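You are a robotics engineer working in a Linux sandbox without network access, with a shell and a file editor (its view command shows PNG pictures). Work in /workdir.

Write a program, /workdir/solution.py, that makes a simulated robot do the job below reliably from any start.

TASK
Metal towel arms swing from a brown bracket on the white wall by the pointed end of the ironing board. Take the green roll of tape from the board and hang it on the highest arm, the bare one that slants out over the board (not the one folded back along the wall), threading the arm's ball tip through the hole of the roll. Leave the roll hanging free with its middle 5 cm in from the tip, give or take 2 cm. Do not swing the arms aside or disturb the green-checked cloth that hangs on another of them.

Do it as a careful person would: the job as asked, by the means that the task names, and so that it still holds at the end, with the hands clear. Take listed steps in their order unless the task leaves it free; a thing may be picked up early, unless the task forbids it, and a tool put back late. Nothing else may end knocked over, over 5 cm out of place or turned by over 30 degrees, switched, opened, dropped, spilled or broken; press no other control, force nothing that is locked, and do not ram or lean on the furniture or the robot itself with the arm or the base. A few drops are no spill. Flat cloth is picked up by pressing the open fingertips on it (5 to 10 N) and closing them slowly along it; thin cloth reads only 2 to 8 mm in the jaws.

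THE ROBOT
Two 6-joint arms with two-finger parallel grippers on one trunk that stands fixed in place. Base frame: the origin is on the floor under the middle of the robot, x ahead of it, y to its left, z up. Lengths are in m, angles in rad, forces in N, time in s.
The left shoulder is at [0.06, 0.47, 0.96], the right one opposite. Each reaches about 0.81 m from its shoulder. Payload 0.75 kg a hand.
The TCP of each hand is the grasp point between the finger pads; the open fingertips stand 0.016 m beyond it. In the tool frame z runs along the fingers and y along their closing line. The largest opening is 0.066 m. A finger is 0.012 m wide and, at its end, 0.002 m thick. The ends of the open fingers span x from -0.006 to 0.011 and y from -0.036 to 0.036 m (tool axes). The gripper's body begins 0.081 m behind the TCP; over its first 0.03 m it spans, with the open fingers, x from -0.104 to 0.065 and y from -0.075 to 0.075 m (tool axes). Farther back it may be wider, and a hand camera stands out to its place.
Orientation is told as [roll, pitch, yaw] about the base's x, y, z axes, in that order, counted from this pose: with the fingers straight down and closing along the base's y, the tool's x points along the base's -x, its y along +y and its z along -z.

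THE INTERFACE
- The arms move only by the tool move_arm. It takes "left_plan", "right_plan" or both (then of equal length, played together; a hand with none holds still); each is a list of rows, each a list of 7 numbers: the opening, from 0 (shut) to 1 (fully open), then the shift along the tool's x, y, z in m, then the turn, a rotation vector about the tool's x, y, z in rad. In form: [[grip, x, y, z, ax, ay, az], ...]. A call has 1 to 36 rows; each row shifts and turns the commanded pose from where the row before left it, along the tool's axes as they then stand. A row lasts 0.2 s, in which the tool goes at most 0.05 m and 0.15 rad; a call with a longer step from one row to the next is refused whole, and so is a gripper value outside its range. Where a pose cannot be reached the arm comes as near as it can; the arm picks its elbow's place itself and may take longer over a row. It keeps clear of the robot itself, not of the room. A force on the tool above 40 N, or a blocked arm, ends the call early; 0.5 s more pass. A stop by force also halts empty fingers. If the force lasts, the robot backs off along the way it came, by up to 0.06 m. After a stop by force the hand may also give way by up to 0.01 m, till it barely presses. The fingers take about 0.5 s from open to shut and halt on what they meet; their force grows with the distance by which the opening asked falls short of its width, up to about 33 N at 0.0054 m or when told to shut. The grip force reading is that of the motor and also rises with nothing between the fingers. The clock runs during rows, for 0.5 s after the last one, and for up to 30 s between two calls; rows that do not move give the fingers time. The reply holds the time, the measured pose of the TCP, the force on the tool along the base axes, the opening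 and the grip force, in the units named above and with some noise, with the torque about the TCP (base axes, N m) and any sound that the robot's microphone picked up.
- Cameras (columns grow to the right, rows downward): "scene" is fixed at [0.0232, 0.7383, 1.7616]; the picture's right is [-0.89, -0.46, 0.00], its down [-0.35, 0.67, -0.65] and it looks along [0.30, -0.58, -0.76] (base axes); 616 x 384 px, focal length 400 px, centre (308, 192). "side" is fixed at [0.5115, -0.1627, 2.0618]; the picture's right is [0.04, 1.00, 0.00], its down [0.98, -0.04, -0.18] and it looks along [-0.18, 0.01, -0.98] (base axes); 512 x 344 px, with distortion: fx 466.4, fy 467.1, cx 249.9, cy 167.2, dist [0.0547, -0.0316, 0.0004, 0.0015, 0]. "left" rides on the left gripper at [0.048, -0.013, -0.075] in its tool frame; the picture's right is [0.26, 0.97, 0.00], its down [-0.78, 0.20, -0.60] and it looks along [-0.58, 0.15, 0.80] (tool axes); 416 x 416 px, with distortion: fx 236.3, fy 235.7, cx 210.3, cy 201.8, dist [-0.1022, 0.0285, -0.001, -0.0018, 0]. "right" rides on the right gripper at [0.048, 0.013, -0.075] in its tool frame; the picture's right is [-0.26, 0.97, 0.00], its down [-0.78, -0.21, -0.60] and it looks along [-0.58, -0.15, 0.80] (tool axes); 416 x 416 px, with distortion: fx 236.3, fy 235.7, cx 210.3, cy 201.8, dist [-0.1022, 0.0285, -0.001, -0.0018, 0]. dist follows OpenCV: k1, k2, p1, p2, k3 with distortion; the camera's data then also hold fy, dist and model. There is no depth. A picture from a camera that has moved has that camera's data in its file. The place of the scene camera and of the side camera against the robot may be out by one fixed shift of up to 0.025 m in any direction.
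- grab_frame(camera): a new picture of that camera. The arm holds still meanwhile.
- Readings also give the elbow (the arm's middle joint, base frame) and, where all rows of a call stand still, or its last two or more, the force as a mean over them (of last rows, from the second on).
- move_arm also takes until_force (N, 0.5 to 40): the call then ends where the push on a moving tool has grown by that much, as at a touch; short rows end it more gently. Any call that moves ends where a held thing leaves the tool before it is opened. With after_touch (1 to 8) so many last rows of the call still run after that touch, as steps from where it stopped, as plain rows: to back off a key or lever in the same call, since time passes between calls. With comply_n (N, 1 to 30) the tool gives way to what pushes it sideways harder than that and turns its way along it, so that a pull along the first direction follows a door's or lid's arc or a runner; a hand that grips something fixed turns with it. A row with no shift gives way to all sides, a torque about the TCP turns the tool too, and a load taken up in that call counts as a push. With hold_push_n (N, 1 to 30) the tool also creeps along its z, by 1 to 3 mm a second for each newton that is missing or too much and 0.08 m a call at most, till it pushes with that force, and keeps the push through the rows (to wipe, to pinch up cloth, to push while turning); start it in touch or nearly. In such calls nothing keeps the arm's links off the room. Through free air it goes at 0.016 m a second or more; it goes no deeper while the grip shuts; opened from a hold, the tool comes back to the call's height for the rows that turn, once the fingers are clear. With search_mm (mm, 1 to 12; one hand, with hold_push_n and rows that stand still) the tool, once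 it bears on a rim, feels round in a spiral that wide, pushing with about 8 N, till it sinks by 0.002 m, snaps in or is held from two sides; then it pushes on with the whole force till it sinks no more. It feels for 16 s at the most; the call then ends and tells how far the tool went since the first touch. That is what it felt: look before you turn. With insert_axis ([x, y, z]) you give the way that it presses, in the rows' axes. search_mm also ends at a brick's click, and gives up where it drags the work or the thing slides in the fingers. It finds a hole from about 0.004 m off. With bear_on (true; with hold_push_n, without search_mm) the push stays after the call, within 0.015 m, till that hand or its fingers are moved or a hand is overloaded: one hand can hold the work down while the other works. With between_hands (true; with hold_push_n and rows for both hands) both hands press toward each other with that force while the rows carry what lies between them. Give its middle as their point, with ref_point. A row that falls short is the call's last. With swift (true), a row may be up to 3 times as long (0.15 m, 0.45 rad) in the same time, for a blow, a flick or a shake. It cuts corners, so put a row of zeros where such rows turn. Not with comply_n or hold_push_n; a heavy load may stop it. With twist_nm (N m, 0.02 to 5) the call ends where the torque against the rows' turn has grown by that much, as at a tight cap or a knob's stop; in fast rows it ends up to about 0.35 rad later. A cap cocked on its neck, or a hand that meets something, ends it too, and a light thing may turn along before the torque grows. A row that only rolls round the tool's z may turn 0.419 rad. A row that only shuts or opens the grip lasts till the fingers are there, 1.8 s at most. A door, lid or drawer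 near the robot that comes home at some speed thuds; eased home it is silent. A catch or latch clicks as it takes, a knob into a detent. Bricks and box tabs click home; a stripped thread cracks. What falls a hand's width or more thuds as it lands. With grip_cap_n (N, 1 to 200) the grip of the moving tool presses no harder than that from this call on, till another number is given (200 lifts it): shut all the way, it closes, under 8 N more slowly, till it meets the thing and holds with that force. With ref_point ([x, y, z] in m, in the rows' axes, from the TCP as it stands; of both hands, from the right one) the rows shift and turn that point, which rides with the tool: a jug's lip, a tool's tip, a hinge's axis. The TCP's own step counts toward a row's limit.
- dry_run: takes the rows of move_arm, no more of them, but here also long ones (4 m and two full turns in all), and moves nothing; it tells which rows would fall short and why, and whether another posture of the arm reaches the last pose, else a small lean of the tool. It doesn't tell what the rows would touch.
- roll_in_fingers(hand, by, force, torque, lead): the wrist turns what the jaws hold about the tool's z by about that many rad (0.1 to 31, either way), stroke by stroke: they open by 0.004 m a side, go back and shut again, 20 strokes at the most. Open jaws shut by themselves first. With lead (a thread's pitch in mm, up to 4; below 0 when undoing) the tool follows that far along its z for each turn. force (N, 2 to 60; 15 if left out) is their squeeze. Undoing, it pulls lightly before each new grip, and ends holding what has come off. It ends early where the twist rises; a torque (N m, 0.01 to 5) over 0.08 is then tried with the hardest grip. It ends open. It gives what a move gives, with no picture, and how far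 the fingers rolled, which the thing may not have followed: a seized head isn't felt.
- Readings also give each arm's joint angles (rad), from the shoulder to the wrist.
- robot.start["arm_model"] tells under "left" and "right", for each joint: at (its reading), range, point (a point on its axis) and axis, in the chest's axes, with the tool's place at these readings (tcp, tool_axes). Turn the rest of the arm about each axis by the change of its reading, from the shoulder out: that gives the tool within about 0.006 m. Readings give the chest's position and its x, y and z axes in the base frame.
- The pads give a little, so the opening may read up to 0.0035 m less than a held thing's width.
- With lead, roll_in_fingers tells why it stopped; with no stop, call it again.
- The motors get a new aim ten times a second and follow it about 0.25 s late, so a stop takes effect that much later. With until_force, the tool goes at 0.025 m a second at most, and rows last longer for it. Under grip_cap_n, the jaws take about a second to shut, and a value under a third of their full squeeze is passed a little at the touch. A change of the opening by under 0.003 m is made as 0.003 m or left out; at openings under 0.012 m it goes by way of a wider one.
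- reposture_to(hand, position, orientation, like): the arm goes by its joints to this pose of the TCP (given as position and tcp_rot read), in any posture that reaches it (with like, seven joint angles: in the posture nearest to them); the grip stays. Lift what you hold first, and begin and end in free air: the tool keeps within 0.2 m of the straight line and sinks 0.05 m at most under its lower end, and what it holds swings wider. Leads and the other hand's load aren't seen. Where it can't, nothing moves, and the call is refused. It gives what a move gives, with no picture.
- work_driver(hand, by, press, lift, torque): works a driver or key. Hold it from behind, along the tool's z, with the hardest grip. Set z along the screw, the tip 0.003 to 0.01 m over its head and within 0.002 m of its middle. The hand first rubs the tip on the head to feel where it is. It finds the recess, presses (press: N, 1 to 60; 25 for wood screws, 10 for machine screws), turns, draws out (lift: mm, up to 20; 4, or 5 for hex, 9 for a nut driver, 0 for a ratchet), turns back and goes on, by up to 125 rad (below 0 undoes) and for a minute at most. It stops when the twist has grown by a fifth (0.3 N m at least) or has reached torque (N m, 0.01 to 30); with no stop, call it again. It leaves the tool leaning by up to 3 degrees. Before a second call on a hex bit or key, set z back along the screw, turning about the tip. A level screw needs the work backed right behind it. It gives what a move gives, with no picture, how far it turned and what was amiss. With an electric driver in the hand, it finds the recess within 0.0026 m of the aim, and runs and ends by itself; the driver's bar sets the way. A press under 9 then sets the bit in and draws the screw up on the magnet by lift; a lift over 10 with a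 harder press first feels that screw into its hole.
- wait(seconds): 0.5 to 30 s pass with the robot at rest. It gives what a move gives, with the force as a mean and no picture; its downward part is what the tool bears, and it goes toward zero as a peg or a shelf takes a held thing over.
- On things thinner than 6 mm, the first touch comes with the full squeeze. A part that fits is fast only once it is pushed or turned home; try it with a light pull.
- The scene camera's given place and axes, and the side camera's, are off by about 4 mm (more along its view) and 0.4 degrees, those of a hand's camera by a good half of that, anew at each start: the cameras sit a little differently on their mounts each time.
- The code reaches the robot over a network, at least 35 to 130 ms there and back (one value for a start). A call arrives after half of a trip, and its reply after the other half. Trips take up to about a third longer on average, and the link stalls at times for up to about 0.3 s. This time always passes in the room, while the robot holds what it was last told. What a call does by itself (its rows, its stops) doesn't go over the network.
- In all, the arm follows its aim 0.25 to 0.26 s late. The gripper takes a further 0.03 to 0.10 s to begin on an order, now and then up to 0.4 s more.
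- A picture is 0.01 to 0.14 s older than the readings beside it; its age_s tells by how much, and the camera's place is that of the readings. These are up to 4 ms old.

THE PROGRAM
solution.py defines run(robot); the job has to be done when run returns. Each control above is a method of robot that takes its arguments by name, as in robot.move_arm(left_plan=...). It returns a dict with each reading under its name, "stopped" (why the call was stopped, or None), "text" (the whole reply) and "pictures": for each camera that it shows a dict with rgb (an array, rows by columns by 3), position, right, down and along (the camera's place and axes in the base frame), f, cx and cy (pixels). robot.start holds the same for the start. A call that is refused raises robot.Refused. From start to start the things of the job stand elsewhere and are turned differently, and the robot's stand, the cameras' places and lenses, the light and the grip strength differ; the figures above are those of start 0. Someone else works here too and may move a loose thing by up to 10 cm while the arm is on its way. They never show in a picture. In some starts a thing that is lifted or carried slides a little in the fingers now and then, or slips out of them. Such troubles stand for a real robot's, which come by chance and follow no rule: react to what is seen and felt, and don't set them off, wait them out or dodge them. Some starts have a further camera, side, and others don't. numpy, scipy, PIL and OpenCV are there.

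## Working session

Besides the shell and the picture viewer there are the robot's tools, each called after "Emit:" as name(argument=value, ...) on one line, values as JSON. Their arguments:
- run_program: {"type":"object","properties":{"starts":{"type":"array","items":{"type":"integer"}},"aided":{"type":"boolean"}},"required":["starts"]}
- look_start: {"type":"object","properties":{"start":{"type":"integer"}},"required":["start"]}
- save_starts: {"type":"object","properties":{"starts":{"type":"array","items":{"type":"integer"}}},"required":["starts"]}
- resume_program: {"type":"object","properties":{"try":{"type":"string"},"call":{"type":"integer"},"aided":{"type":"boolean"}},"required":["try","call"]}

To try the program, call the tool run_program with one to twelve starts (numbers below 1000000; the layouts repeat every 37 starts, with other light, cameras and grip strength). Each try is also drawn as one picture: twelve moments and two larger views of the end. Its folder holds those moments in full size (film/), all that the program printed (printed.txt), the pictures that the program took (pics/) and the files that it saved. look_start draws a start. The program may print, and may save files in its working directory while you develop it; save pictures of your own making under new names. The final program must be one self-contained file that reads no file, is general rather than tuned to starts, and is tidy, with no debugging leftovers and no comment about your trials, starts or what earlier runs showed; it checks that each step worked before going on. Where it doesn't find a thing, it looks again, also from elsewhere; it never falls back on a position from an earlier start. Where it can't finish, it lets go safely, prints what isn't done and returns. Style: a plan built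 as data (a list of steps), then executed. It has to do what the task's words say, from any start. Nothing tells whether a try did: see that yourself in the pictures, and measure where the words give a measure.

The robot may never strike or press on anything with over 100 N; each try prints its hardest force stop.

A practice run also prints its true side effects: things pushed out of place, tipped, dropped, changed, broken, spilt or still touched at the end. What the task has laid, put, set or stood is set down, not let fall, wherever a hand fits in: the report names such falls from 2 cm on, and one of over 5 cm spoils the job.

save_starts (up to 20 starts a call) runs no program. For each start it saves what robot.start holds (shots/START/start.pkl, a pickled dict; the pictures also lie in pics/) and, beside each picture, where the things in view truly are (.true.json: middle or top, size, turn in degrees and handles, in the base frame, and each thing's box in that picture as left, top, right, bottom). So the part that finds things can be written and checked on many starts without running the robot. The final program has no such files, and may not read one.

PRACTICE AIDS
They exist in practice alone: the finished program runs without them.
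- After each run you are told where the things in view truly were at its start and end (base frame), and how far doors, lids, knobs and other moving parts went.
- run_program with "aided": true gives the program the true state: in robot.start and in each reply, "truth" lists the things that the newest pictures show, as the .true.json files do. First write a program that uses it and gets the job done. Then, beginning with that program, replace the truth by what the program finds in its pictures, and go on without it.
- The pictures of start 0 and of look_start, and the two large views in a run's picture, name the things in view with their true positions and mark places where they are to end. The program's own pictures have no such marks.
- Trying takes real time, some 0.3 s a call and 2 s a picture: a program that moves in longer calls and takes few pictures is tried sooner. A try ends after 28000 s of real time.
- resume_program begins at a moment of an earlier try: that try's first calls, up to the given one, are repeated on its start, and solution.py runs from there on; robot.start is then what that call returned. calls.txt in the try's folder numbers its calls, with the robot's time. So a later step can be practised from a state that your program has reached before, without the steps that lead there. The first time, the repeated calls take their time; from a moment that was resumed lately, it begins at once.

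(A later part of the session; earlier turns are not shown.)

Emit:
run_program(starts=[1118,1120,1122,1123,1125,1126,1127,1129,1130,1132,1134,1135])

```text
start 1118: the program ran to its end; ended at 82 s after 48 calls; force stops 0; side effects: none; picture: runs/013_start1118/film.png
truly, at the start (base frame, m): insulating tape middle [0.498, 0.354, 0.889], turned 154.0 degrees; pot cloth middle [0.556, -0.384, 0.952], its own corners [[0.639, -0.303, 0.864], [0.463, -0.432, 0.85], [0.47, -0.462, 0.873], [0.651, -0.328, 0.857]], 14% lying open; block battery middle [0.4, 0.361, 0.904], turned -90.0 degrees; top towel arm middle [0.594, -0.165, 1.07], turned to 42.0 degrees (shut 0.0, open 122.0); second towel arm middle [0.575, -0.347, 1.01], turned to 110.0 degrees (shut 0.0, open 122.0); third towel arm middle [0.585, -0.364, 1.04], turned to 117.0 degrees (shut 0.0, open 122.0); lowest towel arm middle [0.691, -0.11, 0.98], turned to 2.0 degrees (shut 0.0, open 122.0)
truly, at the end (base frame, m): insulating tape middle [0.473, -0.063, 1.059], turned 50.0 degrees; pot cloth middle [0.556, -0.384, 0.952], its own corners [[0.639, -0.303, 0.864], [0.463, -0.432, 0.85], [0.47, -0.462, 0.873], [0.651, -0.328, 0.857]], 14% lying open; top towel arm middle [0.594, -0.165, 1.07], turned to 42.0 degrees (shut 0.0, open 122.0); block battery middle [0.4, 0.361, 0.904], turned -90.0 degrees; lowest towel arm middle [0.691, -0.11, 0.98], turned to 2.0 degrees (shut 0.0, open 122.0)
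truly, parts that move: top towel arm turns from 0 (shut) to 122 (open) degrees: 42 at the start, 42 to 42 on the way, 42 at the end; second towel arm turns from 0 (shut) to 122 (open) degrees: 110 at the start, 110 to 110 on the way, 110 at the end; third towel arm turns from 0 (shut) to 122 (open) degrees: 117 at the start, 117 to 117 on the way, 117 at the end; lowest towel arm turns from 0 (shut) to 122 (open) degrees: 2 at the start, 2 to 2 on the way, 2 at the end; pendant lamp switch turns from 50 (shut) to 0 (open) degrees: 50 at the start, 50 to 50 on the way, 50 at the end; wall lamp switch turns from 50 (shut) to 0 (open) degrees: 50 at the start, 50 to 50 on the way, 50 at the end; table lamp switch turns from 50 (shut) to 0 (open) degrees: 50 at the start, 50 to 50 on the way, 50 at the end
The roll hangs 0.055 m in from the tip.

start 1120: the program ran to its end; ended at 74 s after 46 calls; force stops 0; side effects: none; picture: runs/013_start1120/film.png
truly, at the start (base frame, m): insulating tape middle [0.315, 0.278, 0.889], turned -102.0 degrees; pot cloth middle [0.506, -0.384, 0.952], its own corners [[0.589, -0.302, 0.864], [0.413, -0.432, 0.85], [0.42, -0.462, 0.873], [0.601, -0.327, 0.857]], 14% lying open; third towel arm middle [0.535, -0.363, 1.04], turned to 117.0 degrees (shut 0.0, open 122.0); second towel arm middle [0.525, -0.347, 1.01], turned to 110.0 degrees (shut 0.0, open 122.0); block battery middle [0.35, 0.401, 0.904], turned -90.0 degrees; top towel arm middle [0.544, -0.165, 1.07], turned to 42.0 degrees (shut 0.0, open 122.0)
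truly, at the end (base frame, m): insulating tape middle [0.423, -0.064, 1.059], turned 50.0 degrees; pot cloth middle [0.506, -0.384, 0.952], its own corners [[0.589, -0.302, 0.864], [0.413, -0.432, 0.85], [0.42, -0.462, 0.873], [0.601, -0.327, 0.857]], 14% lying open; third towel arm middle [0.535, -0.363, 1.04], turned to 117.0 degrees (shut 0.0, open 122.0); second towel arm middle [0.525, -0.347, 1.01], turned to 110.0 degrees (shut 0.0, open 122.0); top towel arm middle [0.544, -0.165, 1.07], turned to 42.0 degrees (shut 0.0, open 122.0); block battery middle [0.35, 0.401, 0.904], turned -90.0 degrees; pantry lamp switch middle [0.682, -0.402, 1.255], turned to 0.0 degrees (shut 50.0, open 0.0); lowest towel arm middle [0.641, -0.109, 0.98], turned to 2.0 degrees (shut 0.0, open 122.0); pendant lamp switch middle [0.682, -0.258, 1.245], turned to 50.0 degrees (shut 50.0, open 0.0)
truly, parts that move: third towel arm turns from 0 (shut) to 122 (open) degrees: 117 at the start, 117 to 117 on the way, 117 at the end; second towel arm turns from 0 (shut) to 122 (open) degrees: 110 at the start, 110 to 110 on the way, 110 at the end; top towel arm turns from 0 (shut) to 122 (open) degrees: 42 at the start, 42 to 42 on the way, 42 at the end; lowest towel arm turns from 0 (shut) to 122 (open) degrees: 2 at the start, 2 to 2 on the way, 2 at the end; pantry lamp switch turns from 50 (shut) to 0 (open) degrees: 0 at the start, 0 to 0 on the way, 0 at the end; wall lamp switch turns from 50 (shut) to 0 (open) degrees: 50 at the start, 50 to 50 on the way, 50 at the end; pendant lamp switch turns from 50 (shut) to 0 (open) degrees: 50 at the start, 50 to 50 on the way, 50 at the end
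The roll hangs 0.057 m in from the tip.

start 1122: the program ran to its end; ended at 112 s after 76 calls; force stops 0; side effects: none; picture: runs/013_start1122/film.png
truly, at the start (base frame, m): insulating tape middle [0.422, 0.167, 0.889], turned -173.0 degrees; pot cloth middle [0.506, -0.384, 0.952], its own corners [[0.589, -0.303, 0.864], [0.413, -0.432, 0.85], [0.42, -0.462, 0.873], [0.601, -0.328, 0.857]], 14% lying open; block battery middle [0.35, 0.273, 0.904], turned -90.0 degrees; top towel arm middle [0.544, -0.165, 1.07], turned to 42.0 degrees (shut 0.0, open 122.0); second towel arm middle [0.525, -0.347, 1.01], turned to 110.0 degrees (shut 0.0, open 122.0); third towel arm middle [0.535, -0.364, 1.04], turned to 117.0 degrees (shut 0.0, open 122.0); ironing board middle [0.45, 0.343, 0.439], turned -90.0 degrees; lowest towel arm middle [0.641, -0.11, 0.98], turned to 2.0 degrees (shut 0.0, open 122.0); tray cloth middle [0.45, 0.492, 0.88], its own corners [[0.305, 0.67, 0.88], [0.304, 0.328, 0.88], [0.586, 0.32, 0.88], [0.587, 0.661, 0.88]], 100% lying open; pendant lamp switch middle [0.682, -0.258, 1.245], turned to 50.0 degrees (shut 50.0, open 0.0)
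truly, at the end (base frame, m): insulating tape middle [0.423, -0.064, 1.059], turned 51.0 degrees; pot cloth middle [0.506, -0.384, 0.952], its own corners [[0.589, -0.303, 0.864], [0.413, -0.432, 0.85], [0.42, -0.462, 0.873], [0.601, -0.328, 0.857]], 14% lying open; block battery middle [0.35, 0.273, 0.904], turned -90.0 degrees; top towel arm middle [0.544, -0.165, 1.07], turned to 42.0 degrees (shut 0.0, open 122.0); lowest towel arm middle [0.641, -0.11, 0.98], turned to 2.0 degrees (shut 0.0, open 122.0); ironing board middle [0.45, 0.343, 0.439], turned -90.0 degrees
truly, parts that move: top towel arm turns from 0 (shut) to 122 (open) degrees: 42 at the start, 42 to 42 on the way, 42 at the end; second towel arm turns from 0 (shut) to 122 (open) degrees: 110 at the start, 110 to 110 on the way, 110 at the end; third towel arm turns from 0 (shut) to 122 (open) degrees: 117 at the start, 117 to 117 on the way, 117 at the end; lowest towel arm turns from 0 (shut) to 122 (open) degrees: 2 at the start, 2 to 2 on the way, 2 at the end; pendant lamp switch turns from 50 (shut) to 0 (open) degrees: 50 at the start, 50 to 50 on the way, 50 at the end; wall lamp switch turns from 50 (shut) to 0 (open) degrees: 50 at the start, 50 to 50 on the way, 50 at the end; table lamp switch turns from 50 (shut) to 0 (open) degrees: 50 at the start, 50 to 50 on the way, 50 at the end
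Could not pick up the roll: the roll has moved.
Could not line the roll up: move_arm was stopped: stopped in row 10 (left hand): the held thing left the tool; the commanded pose is now the measured one.
The roll hangs 0.055 m in from the tip.

start 1123: the program ran to its end; ended at 71 s after 46 calls; force stops 0; side effects: none; picture: runs/013_start1123/film.png
truly, at the start (base frame, m): insulating tape middle [0.31, 0.194, 0.889], turned -54.0 degrees; pot cloth middle [0.506, -0.384, 0.952], its own corners [[0.589, -0.302, 0.864], [0.413, -0.432, 0.85], [0.42, -0.462, 0.873], [0.601, -0.327, 0.857]], 14% lying open; third towel arm middle [0.535, -0.363, 1.04], turned to 117.0 degrees (shut 0.0, open 122.0); block battery middle [0.35, 0.286, 0.904], turned -90.0 degrees; second towel arm middle [0.525, -0.347, 1.01], turned to 110.0 degrees (shut 0.0, open 122.0); pantry lamp switch middle [0.682, -0.402, 1.255], turned to 0.0 degrees (shut 50.0, open 0.0); top towel arm middle [0.544, -0.165, 1.07], turned to 42.0 degrees (shut 0.0, open 122.0); table lamp switch middle [0.682, -0.354, 1.245], turned to 50.0 degrees (shut 50.0, open 0.0); wall lamp switch middle [0.682, -0.306, 1.245], turned to 50.0 degrees (shut 50.0, open 0.0); ironing board middle [0.45, 0.356, 0.439], turned -90.0 degrees; pendant lamp switch middle [0.682, -0.258, 1.245], turned to 50.0 degrees (shut 50.0, open 0.0)
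truly, at the end (base frame, m): insulating tape middle [0.422, -0.063, 1.058], turned 51.0 degrees; pot cloth middle [0.506, -0.384, 0.952], its own corners [[0.589, -0.302, 0.864], [0.413, -0.432, 0.85], [0.42, -0.462, 0.873], [0.601, -0.327, 0.857]], 14% lying open; third towel arm middle [0.535, -0.363, 1.04], turned to 117.0 degrees (shut 0.0, open 122.0); second towel arm middle [0.525, -0.347, 1.01], turned to 110.0 degrees (shut 0.0, open 122.0); block battery middle [0.35, 0.286, 0.904], turned -90.0 degrees; top towel arm middle [0.544, -0.165, 1.07], turned to 42.0 degrees (shut 0.0, open 122.0); pantry lamp switch middle [0.682, -0.402, 1.255], turned to 0.0 degrees (shut 50.0, open 0.0); table lamp switch middle [0.682, -0.354, 1.245], turned to 50.0 degrees (shut 50.0, open 0.0); lowest towel arm middle [0.641, -0.109, 0.98], turned to 2.0 degrees (shut 0.0, open 122.0); wall lamp switch middle [0.682, -0.306, 1.245], turned to 50.0 degrees (shut 50.0, open 0.0); ironing board middle [0.45, 0.356, 0.439], turned -90.0 degrees; pendant lamp switch middle [0.682, -0.258, 1.245], turned to 50.0 degrees (shut 50.0, open 0.0)
truly, parts that move: third towel arm turns from 0 (shut) to 122 (open) degrees: 117 at the start, 117 to 117 on the way, 117 at the end; second towel arm turns from 0 (shut) to 122 (open) degrees: 110 at the start, 110 to 110 on the way, 110 at the end; pantry lamp switch turns from 50 (shut) to 0 (open) degrees: 0 at the start, 0 to 0 on the way, 0 at the end; top towel arm turns from 0 (shut) to 122 (open) degrees: 42 at the start, 42 to 42 on the way, 42 at the end; table lamp switch turns from 50 (shut) to 0 (open) degrees: 50 at the start, 50 to 50 on the way, 50 at the end; wall lamp switch turns from 50 (shut) to 0 (open) degrees: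 50 at the start, 50 to 50 on the way, 50 at the end; pendant lamp switch turns from 50 (shut) to 0 (open) degrees: 50 at the start, 50 to 50 on the way, 50 at the end; lowest towel arm turns from 0 (shut) to 122 (open) degrees: 2 at the start, 2 to 2 on the way, 2 at the end
The roll hangs 0.055 m in from the tip.

start 1125: the program ran to its end; ended at 80 s after 54 calls; force stops 0; side effects: none; picture: runs/013_start1125/film.png
truly, at the start (base frame, m): insulating tape middle [0.5, 0.4, 0.889], turned 134.0 degrees; pot cloth middle [0.556, -0.334, 0.952], its own corners [[0.639, -0.252, 0.864], [0.463, -0.382, 0.85], [0.47, -0.412, 0.873], [0.651, -0.277, 0.857]], 14% lying open; third towel arm middle [0.585, -0.313, 1.04], turned to 117.0 degrees (shut 0.0, open 122.0); second towel arm middle [0.575, -0.297, 1.01], turned to 110.0 degrees (shut 0.0, open 122.0); block battery middle [0.4, 0.559, 0.904], turned -90.0 degrees
truly, at the end (base frame, m): insulating tape middle [0.472, -0.014, 1.059], turned -130.0 degrees; pot cloth middle [0.556, -0.334, 0.952], its own corners [[0.639, -0.252, 0.864], [0.463, -0.382, 0.85], [0.47, -0.412, 0.873], [0.651, -0.277, 0.857]], 14% lying open; top towel arm middle [0.594, -0.115, 1.07], turned to 42.0 degrees (shut 0.0, open 122.0); third towel arm middle [0.585, -0.313, 1.04], turned to 117.0 degrees (shut 0.0, open 122.0); second towel arm middle [0.575, -0.297, 1.01], turned to 110.0 degrees (shut 0.0, open 122.0); lowest towel arm middle [0.691, -0.059, 0.98], turned to 2.0 degrees (shut 0.0, open 122.0)
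truly, parts that move: third towel arm turns from 0 (shut) to 122 (open) degrees: 117 at the start, 117 to 117 on the way, 117 at the end; second towel arm turns from 0 (shut) to 122 (open) degrees: 110 at the start, 110 to 110 on the way, 110 at the end; top towel arm turns from 0 (shut) to 122 (open) degrees: 42 at the start, 42 to 42 on the way, 42 at the end; lowest towel arm turns from 0 (shut) to 122 (open) degrees: 2 at the start, 2 to 2 on the way, 2 at the end; pendant lamp switch turns from 50 (shut) to 0 (open) degrees: 50 at the start, 50 to 50 on the way, 50 at the end; wall lamp switch turns from 50 (shut) to 0 (open) degrees: 50 at the start, 50 to 50 on the way, 50 at the end; table lamp switch turns from 50 (shut) to 0 (open) degrees: 50 at the start, 50 to 50 on the way, 50 at the end
Could not pick up the roll: the roll has moved.
The roll hangs 0.055 m in from the tip.

start 1126: the program ran to its end; ended at 84 s after 51 calls; force stops 0; side effects: none; picture: runs/013_start1126/film.png
truly, at the start (base frame, m): insulating tape middle [0.364, 0.207, 0.889], turned -113.0 degrees; pot cloth middle [0.506, -0.384, 0.952], its own corners [[0.589, -0.302, 0.864], [0.413, -0.432, 0.85], [0.42, -0.462, 0.873], [0.601, -0.327, 0.857]], 14% lying open; top towel arm middle [0.544, -0.165, 1.07], turned to 42.0 degrees (shut 0.0, open 122.0); block battery middle [0.386, 0.33, 0.904], turned -90.0 degrees; second towel arm middle [0.525, -0.347, 1.01], turned to 110.0 degrees (shut 0.0, open 122.0); third towel arm middle [0.535, -0.363, 1.04], turned to 117.0 degrees (shut 0.0, open 122.0); lowest towel arm middle [0.641, -0.109, 0.98], turned to 2.0 degrees (shut 0.0, open 122.0); pendant lamp switch middle [0.682, -0.258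, 1.245], turned to 50.0 degrees (shut 50.0, open 0.0)
truly, at the end (base frame, m): insulating tape middle [0.422, -0.064, 1.058], turned 49.0 degrees; pot cloth middle [0.506, -0.384, 0.952], its own corners [[0.589, -0.302, 0.864], [0.413, -0.432, 0.85], [0.42, -0.462, 0.873], [0.601, -0.327, 0.857]], 14% lying open; block battery middle [0.386, 0.33, 0.904], turned -90.0 degrees; top towel arm middle [0.544, -0.165, 1.07], turned to 42.0 degrees (shut 0.0, open 122.0); lowest towel arm middle [0.641, -0.109, 0.98], turned to 2.0 degrees (shut 0.0, open 122.0)
truly, parts that move: top towel arm turns from 0 (shut) to 122 (open) degrees: 42 at the start, 42 to 42 on the way, 42 at the end; second towel arm turns from 0 (shut) to 122 (open) degrees: 110 at the start, 110 to 110 on the way, 110 at the end; third towel arm turns from 0 (shut) to 122 (open) degrees: 117 at the start, 117 to 117 on the way, 117 at the end; lowest towel arm turns from 0 (shut) to 122 (open) degrees: 2 at the start, 2 to 2 on the way, 2 at the end; pendant lamp switch turns from 50 (shut) to 0 (open) degrees: 50 at the start, 50 to 50 on the way, 50 at the end; wall lamp switch turns from 50 (shut) to 0 (open) degrees: 50 at the start, 50 to 50 on the way, 50 at the end; table lamp switch turns from 50 (shut) to 0 (open) degrees: 50 at the start, 50 to 50 on the way, 50 at the end
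The roll hangs 0.053 m in from the tip.

start 1127: the program ran to its end; ended at 95 s after 64 calls; force stops 0; side effects: none; picture: runs/013_start1127/film.png
truly, at the start (base frame, m): insulating tape middle [0.48, 0.269, 0.889], turned 154.0 degrees; pot cloth middle [0.556, -0.334, 0.952], its own corners [[0.639, -0.252, 0.864], [0.463, -0.382, 0.85], [0.47, -0.412, 0.873], [0.651, -0.277, 0.857]], 14% lying open; third towel arm middle [0.585, -0.313, 1.04], turned to 117.0 degrees (shut 0.0, open 122.0); block battery middle [0.4, 0.419, 0.904], turned -90.0 degrees; second towel arm middle [0.575, -0.297, 1.01], turned to 110.0 degrees (shut 0.0, open 122.0); top towel arm middle [0.594, -0.115, 1.07], turned to 42.0 degrees (shut 0.0, open 122.0)
truly, at the end (base frame, m): insulating tape middle [0.473, -0.014, 1.059], turned -132.0 degrees; pot cloth middle [0.556, -0.334, 0.952], its own corners [[0.639, -0.252, 0.864], [0.463, -0.382, 0.85], [0.47, -0.412, 0.873], [0.651, -0.277, 0.857]], 14% lying open; top towel arm middle [0.594, -0.115, 1.07], turned to 42.0 degrees (shut 0.0, open 122.0); third towel arm middle [0.585, -0.313, 1.04], turned to 117.0 degrees (shut 0.0, open 122.0); second towel arm middle [0.575, -0.297, 1.01], turned to 110.0 degrees (shut 0.0, open 122.0); block battery middle [0.4, 0.419, 0.904], turned -90.0 degrees; lowest towel arm middle [0.691, -0.059, 0.98], turned to 2.0 degrees (shut 0.0, open 122.0)
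truly, parts that move: third towel arm turns from 0 (shut) to 122 (open) degrees: 117 at the start, 117 to 117 on the way, 117 at the end; second towel arm turns from 0 (shut) to 122 (open) degrees: 110 at the start, 110 to 110 on the way, 110 at the end; top towel arm turns from 0 (shut) to 122 (open) degrees: 42 at the start, 42 to 42 on the way, 42 at the end; lowest towel arm turns from 0 (shut) to 122 (open) degrees: 2 at the start, 2 to 2 on the way, 2 at the end; pendant lamp switch turns from 50 (shut) to 0 (open) degrees: 50 at the start, 50 to 50 on the way, 50 at the end; wall lamp switch turns from 50 (shut) to 0 (open) degrees: 50 at the start, 50 to 50 on the way, 50 at the end; table lamp switch turns from 50 (shut) to 0 (open) degrees: 50 at the start, 50 to 50 on the way, 50 at the end
Could not pick up the roll: the roll has moved.
The roll hangs 0.055 m in from the tip.

start 1129: the program ran to its end; ended at 83 s after 56 calls; force stops 0; side effects: none; picture: runs/013_start1129/film.png
truly, at the start (base frame, m): insulating tape middle [0.288, 0.231, 0.889], turned 92.0 degrees; pot cloth middle [0.506, -0.384, 0.952], its own corners [[0.589, -0.303, 0.864], [0.413, -0.432, 0.85], [0.42, -0.462, 0.873], [0.601, -0.328, 0.857]], 14% lying open; top towel arm middle [0.544, -0.165, 1.07], turned to 42.0 degrees (shut 0.0, open 122.0); block battery middle [0.35, 0.397, 0.904], turned -90.0 degrees; lowest towel arm middle [0.641, -0.11, 0.98], turned to 2.0 degrees (shut 0.0, open 122.0); second towel arm middle [0.525, -0.347, 1.01], turned to 110.0 degrees (shut 0.0, open 122.0); third towel arm middle [0.535, -0.364, 1.04], turned to 117.0 degrees (shut 0.0, open 122.0)
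truly, at the end (base frame, m): insulating tape middle [0.422, -0.064, 1.058], turned 51.0 degrees; pot cloth middle [0.506, -0.384, 0.952], its own corners [[0.589, -0.303, 0.864], [0.413, -0.432, 0.85], [0.42, -0.462, 0.873], [0.601, -0.328, 0.857]], 14% lying open; second towel arm middle [0.525, -0.347, 1.01], turned to 110.0 degrees (shut 0.0, open 122.0); third towel arm middle [0.535, -0.364, 1.04], turned to 117.0 degrees (shut 0.0, open 122.0); top towel arm middle [0.544, -0.165, 1.07], turned to 42.0 degrees (shut 0.0, open 122.0); block battery middle [0.35, 0.397, 0.904], turned -90.0 degrees; lowest towel arm middle [0.641, -0.11, 0.98], turned to 2.0 degrees (shut 0.0, open 122.0); pendant lamp switch middle [0.682, -0.258, 1.245], turned to 50.0 degrees (shut 50.0, open 0.0)
truly, parts that move: top towel arm turns from 0 (shut) to 122 (open) degrees: 42 at the start, 42 to 42 on the way, 42 at the end; lowest towel arm turns from 0 (shut) to 122 (open) degrees: 2 at the start, 2 to 2 on the way, 2 at the end; second towel arm turns from 0 (shut) to 122 (open) degrees: 110 at the start, 110 to 110 on the way, 110 at the end; third towel arm turns from 0 (shut) to 122 (open) degrees: 117 at the start, 117 to 117 on the way, 117 at the end; pendant lamp switch turns from 50 (shut) to 0 (open) degrees: 50 at the start, 50 to 50 on the way, 50 at the end
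The roll hangs 0.055 m in from the tip.

start 1130: the program ran to its end; ended at 85 s after 56 calls; force stops 0; side effects: none; picture: runs/013_start1130/film.png
truly, at the start (base frame, m): insulating tape middle [0.499, 0.257, 0.889], turned 65.0 degrees; pot cloth middle [0.656, -0.334, 0.952], its own corners [[0.739, -0.252, 0.864], [0.563, -0.382, 0.85], [0.57, -0.412, 0.873], [0.751, -0.277, 0.857]], 14% lying open; block battery middle [0.321, 0.38, 0.904], turned -90.0 degrees; third towel arm middle [0.685, -0.313, 1.04], turned to 117.0 degrees (shut 0.0, open 122.0); ironing board middle [0.421, 0.45, 0.439], turned -90.0 degrees; second towel arm middle [0.675, -0.297, 1.01], turned to 110.0 degrees (shut 0.0, open 122.0)
truly, at the end (base frame, m): insulating tape middle [0.574, -0.014, 1.058], turned 51.0 degrees; pot cloth middle [0.656, -0.334, 0.952], its own corners [[0.739, -0.252, 0.864], [0.563, -0.382, 0.85], [0.57, -0.412, 0.873], [0.751, -0.277, 0.857]], 14% lying open; block battery middle [0.321, 0.38, 0.904], turned -90.0 degrees; top towel arm middle [0.694, -0.115, 1.07], turned to 42.1 degrees (shut 0.0, open 122.0); lowest towel arm middle [0.791, -0.059, 0.98], turned to 2.0 degrees (shut 0.0, open 122.0); third towel arm middle [0.685, -0.313, 1.04], turned to 117.0 degrees (shut 0.0, open 122.0); ironing board middle [0.421, 0.45, 0.439], turned -90.0 degrees; second towel arm middle [0.675, -0.297, 1.01], turned to 110.0 degrees (shut 0.0, open 122.0)
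truly, parts that move: third towel arm turns from 0 (shut) to 122 (open) degrees: 117 at the start, 117 to 117 on the way, 117 at the end; second towel arm turns from 0 (shut) to 122 (open) degrees: 110 at the start, 110 to 110 on the way, 110 at the end; top towel arm turns from 0 (shut) to 122 (open) degrees: 42 at the start, 42 to 42.1 on the way, 42.1 at the end; lowest towel arm turns from 0 (shut) to 122 (open) degrees: 2 at the start, 2 to 2 on the way, 2 at the end; pendant lamp switch turns from 50 (shut) to 0 (open) degrees: 50 at the start, 50 to 50 on the way, 50 at the end; wall lamp switch turns from 50 (shut) to 0 (open) degrees: 50 at the start, 50 to 50 on the way, 50 at the end; table lamp switch turns from 50 (shut) to 0 (open) degrees: 50 at the start, 50 to 50 on the way, 50 at the end
Could not pick up the roll: the roll has moved.
The roll hangs 0.056 m in from the tip.

start 1132: the program ran to its end; ended at 91 s after 57 calls; force stops 0; side effects: none; picture: runs/013_start1132/film.png
truly, at the start (base frame, m): insulating tape middle [0.487, 0.277, 0.889], turned -179.0 degrees; pot cloth middle [0.556, -0.384, 0.952], its own corners [[0.639, -0.303, 0.864], [0.463, -0.432, 0.85], [0.47, -0.462, 0.873], [0.651, -0.328, 0.857]], 14% lying open; block battery middle [0.4, 0.282, 0.904], turned -90.0 degrees; top towel arm middle [0.594, -0.165, 1.07], turned to 42.0 degrees (shut 0.0, open 122.0); second towel arm middle [0.575, -0.347, 1.01], turned to 110.0 degrees (shut 0.0, open 122.0); ironing board middle [0.5, 0.352, 0.439], turned -90.0 degrees; third towel arm middle [0.585, -0.364, 1.04], turned to 117.0 degrees (shut 0.0, open 122.0); lowest towel arm middle [0.691, -0.11, 0.98], turned to 2.0 degrees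 (shut 0.0, open 122.0); tray cloth middle [0.5, 0.501, 0.88], its own corners [[0.355, 0.679, 0.88], [0.354, 0.337, 0.88], [0.636, 0.328, 0.88], [0.637, 0.67, 0.88]], 100% lying open
truly, at the end (base frame, m): insulating tape middle [0.473, -0.064, 1.058], turned 50.0 degrees; pot cloth middle [0.556, -0.384, 0.952], its own corners [[0.639, -0.303, 0.864], [0.463, -0.432, 0.85], [0.47, -0.462, 0.873], [0.651, -0.328, 0.857]], 14% lying open; block battery middle [0.4, 0.282, 0.904], turned -90.0 degrees; top towel arm middle [0.594, -0.165, 1.07], turned to 42.0 degrees (shut 0.0, open 122.0); second towel arm middle [0.575, -0.347, 1.01], turned to 110.0 degrees (shut 0.0, open 122.0); third towel arm middle [0.585, -0.364, 1.04], turned to 117.0 degrees (shut 0.0, open 122.0); lowest towel arm middle [0.691, -0.11, 0.98], turned to 2.0 degrees (shut 0.0, open 122.0); ironing board middle [0.5, 0.352, 0.439], turned -90.0 degrees
truly, parts that move: top towel arm turns from 0 (shut) to 122 (open) degrees: 42 at the start, 42 to 42 on the way, 42 at the end; second towel arm turns from 0 (shut) to 122 (open) degrees: 110 at the start, 110 to 110 on the way, 110 at the end; third towel arm turns from 0 (shut) to 122 (open) degrees: 117 at the start, 117 to 117 on the way, 117 at the end; lowest towel arm turns from 0 (shut) to 122 (open) degrees: 2 at the start, 2 to 2 on the way, 2 at the end; pendant lamp switch turns from 50 (shut) to 0 (open) degrees: 50 at the start, 50 to 50 on the way, 50 at the end; wall lamp switch turns from 50 (shut) to 0 (open) degrees: 50 at the start, 50 to 50 on the way, 50 at the end; table lamp switch turns from 50 (shut) to 0 (open) degrees: 50 at the start, 50 to 50 on the way, 50 at the end
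Could not pick up the roll: the roll has moved.
The roll hangs 0.056 m in from the tip.

start 1134: the program ran to its end; ended at 114 s after 74 calls; force stops 0; side effects: none; picture: runs/013_start1134/film.png
truly, at the start (base frame, m): insulating tape middle [0.442, 0.174, 0.889], turned 61.0 degrees; pot cloth middle [0.506, -0.434, 0.952], its own corners [[0.589, -0.352, 0.864], [0.413, -0.482, 0.85], [0.42, -0.512, 0.873], [0.601, -0.377, 0.857]], 14% lying open; top towel arm middle [0.544, -0.215, 1.07], turned to 42.0 degrees (shut 0.0, open 122.0); block battery middle [0.35, 0.341, 0.904], turned -90.0 degrees; second towel arm middle [0.525, -0.397, 1.01], turned to 110.0 degrees (shut 0.0, open 122.0); lowest towel arm middle [0.641, -0.159, 0.98], turned to 2.0 degrees (shut 0.0, open 122.0); third towel arm middle [0.535, -0.413, 1.04], turned to 117.0 degrees (shut 0.0, open 122.0)
truly, at the end (base frame, m): insulating tape middle [0.423, -0.114, 1.059], turned -130.0 degrees; pot cloth middle [0.506, -0.434, 0.952], its own corners [[0.589, -0.352, 0.864], [0.413, -0.482, 0.85], [0.42, -0.512, 0.873], [0.601, -0.377, 0.857]], 14% lying open; top towel arm middle [0.544, -0.215, 1.07], turned to 42.0 degrees (shut 0.0, open 122.0); block battery middle [0.35, 0.341, 0.904], turned -90.0 degrees; lowest towel arm middle [0.641, -0.159, 0.98], turned to 2.0 degrees (shut 0.0, open 122.0)
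truly, parts that move: top towel arm turns from 0 (shut) to 122 (open) degrees: 42 at the start, 42 to 42 on the way, 42 at the end; second towel arm turns from 0 (shut) to 122 (open) degrees: 110 at the start, 110 to 110 on the way, 110 at the end; lowest towel arm turns from 0 (shut) to 122 (open) degrees: 2 at the start, 2 to 2 on the way, 2 at the end; third towel arm turns from 0 (shut) to 122 (open) degrees: 117 at the start, 117 to 117 on the way, 117 at the end; pendant lamp switch turns from 50 (shut) to 0 (open) degrees: 50 at the start, 50 to 50 on the way, 50 at the end
Could not pick up the roll: the roll has moved.
The roll hangs 0.054 m in from the tip.

start 1135: the program ran to its end; ended at 97 s after 63 calls; force stops 0; side effects: none; picture: runs/013_start1135/film.png
truly, at the start (base frame, m): insulating tape middle [0.36, 0.298, 0.889], turned -18.0 degrees; pot cloth middle [0.506, -0.384, 0.952], its own corners [[0.589, -0.302, 0.864], [0.413, -0.432, 0.85], [0.42, -0.462, 0.873], [0.601, -0.327, 0.857]], 14% lying open; third towel arm middle [0.535, -0.363, 1.04], turned to 117.0 degrees (shut 0.0, open 122.0); second towel arm middle [0.525, -0.347, 1.01], turned to 110.0 degrees (shut 0.0, open 122.0); block battery middle [0.35, 0.385, 0.904], turned -90.0 degrees; pantry lamp switch middle [0.682, -0.402, 1.255], turned to 0.0 degrees (shut 50.0, open 0.0); top towel arm middle [0.544, -0.165, 1.07], turned to 42.0 degrees (shut 0.0, open 122.0); table lamp switch middle [0.682, -0.354, 1.245], turned to 50.0 degrees (shut 50.0, open 0.0); wall lamp switch middle [0.682, -0.306, 1.245], turned to 50.0 degrees (shut 50.0, open 0.0); ironing board middle [0.45, 0.455, 0.439], turned -90.0 degrees; pendant lamp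 switch middle [0.682, -0.258, 1.245], turned to 50.0 degrees (shut 50.0, open 0.0)
truly, at the end (base frame, m): insulating tape middle [0.423, -0.064, 1.059], turned 51.0 degrees; pot cloth middle [0.506, -0.384, 0.952], its own corners [[0.589, -0.302, 0.864], [0.413, -0.432, 0.85], [0.42, -0.462, 0.873], [0.601, -0.327, 0.857]], 14% lying open; third towel arm middle [0.535, -0.363, 1.04], turned to 117.0 degrees (shut 0.0, open 122.0); second towel arm middle [0.525, -0.347, 1.01], turned to 110.0 degrees (shut 0.0, open 122.0); top towel arm middle [0.544, -0.165, 1.07], turned to 42.0 degrees (shut 0.0, open 122.0); block battery middle [0.35, 0.385, 0.904], turned -90.0 degrees; pantry lamp switch middle [0.682, -0.402, 1.255], turned to 0.0 degrees (shut 50.0, open 0.0); lowest towel arm middle [0.641, -0.109, 0.98], turned to 2.0 degrees (shut 0.0, open 122.0); table lamp switch middle [0.682, -0.354, 1.245], turned to 50.0 degrees (shut 50.0, open 0.0); wall lamp switch middle [0.682, -0.306, 1.245], turned to 50.0 degrees (shut 50.0, open 0.0); pendant lamp switch middle [0.682, -0.258, 1.245], turned to 50.0 degrees (shut 50.0, open 0.0)
truly, parts that move: third towel arm turns from 0 (shut) to 122 (open) degrees: 117 at the start, 117 to 117 on the way, 117 at the end; second towel arm turns from 0 (shut) to 122 (open) degrees: 110 at the start, 110 to 110 on the way, 110 at the end; pantry lamp switch turns from 50 (shut) to 0 (open) degrees: 0 at the start, 0 to 0 on the way, 0 at the end; top towel arm turns from 0 (shut) to 122 (open) degrees: 42 at the start, 42 to 42 on the way, 42 at the end; table lamp switch turns from 50 (shut) to 0 (open) degrees: 50 at the start, 50 to 50 on the way, 50 at the end; wall lamp switch turns from 50 (shut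) to 0 (open) degrees: 50 at the start, 50 to 50 on the way, 50 at the end; pendant lamp switch turns from 50 (shut) to 0 (open) degrees: 50 at the start, 50 to 50 on the way, 50 at the end; lowest towel arm turns from 0 (shut) to 122 (open) degrees: 2 at the start, 2 to 2 on the way, 2 at the end
Could not pick up the roll: move_arm was stopped: stopped in row 7 (left hand): the held thing left the tool; the commanded pose is now the measured one.
The roll hangs 0.055 m in from the tip.
```

```bash
cd /workdir; cat > dev/ends.py <<'E'
import sys,glob,cv2,numpy as np
ims=[]
for d in sorted(glob.glob('/workdir/runs/%s_*'%sys.argv[1])):
    f=cv2.imread(d+'/film.png'); im=cv2.resize(f[400:600,960:1280],(384,240)); cv2.putText(im,d.split('start')[1],(300,230),0,0.7,(0,255,255),2); ims.append(im)
while len(ims)%4: ims.append(ims[0]*0)
cv2.imwrite('/workdir/v.png',np.vstack([np.hstack(ims[i:i+4]) for i in range(0,len(ims),4)]))
E
python3 dev/ends.py 013
```

```text
(no output)
```

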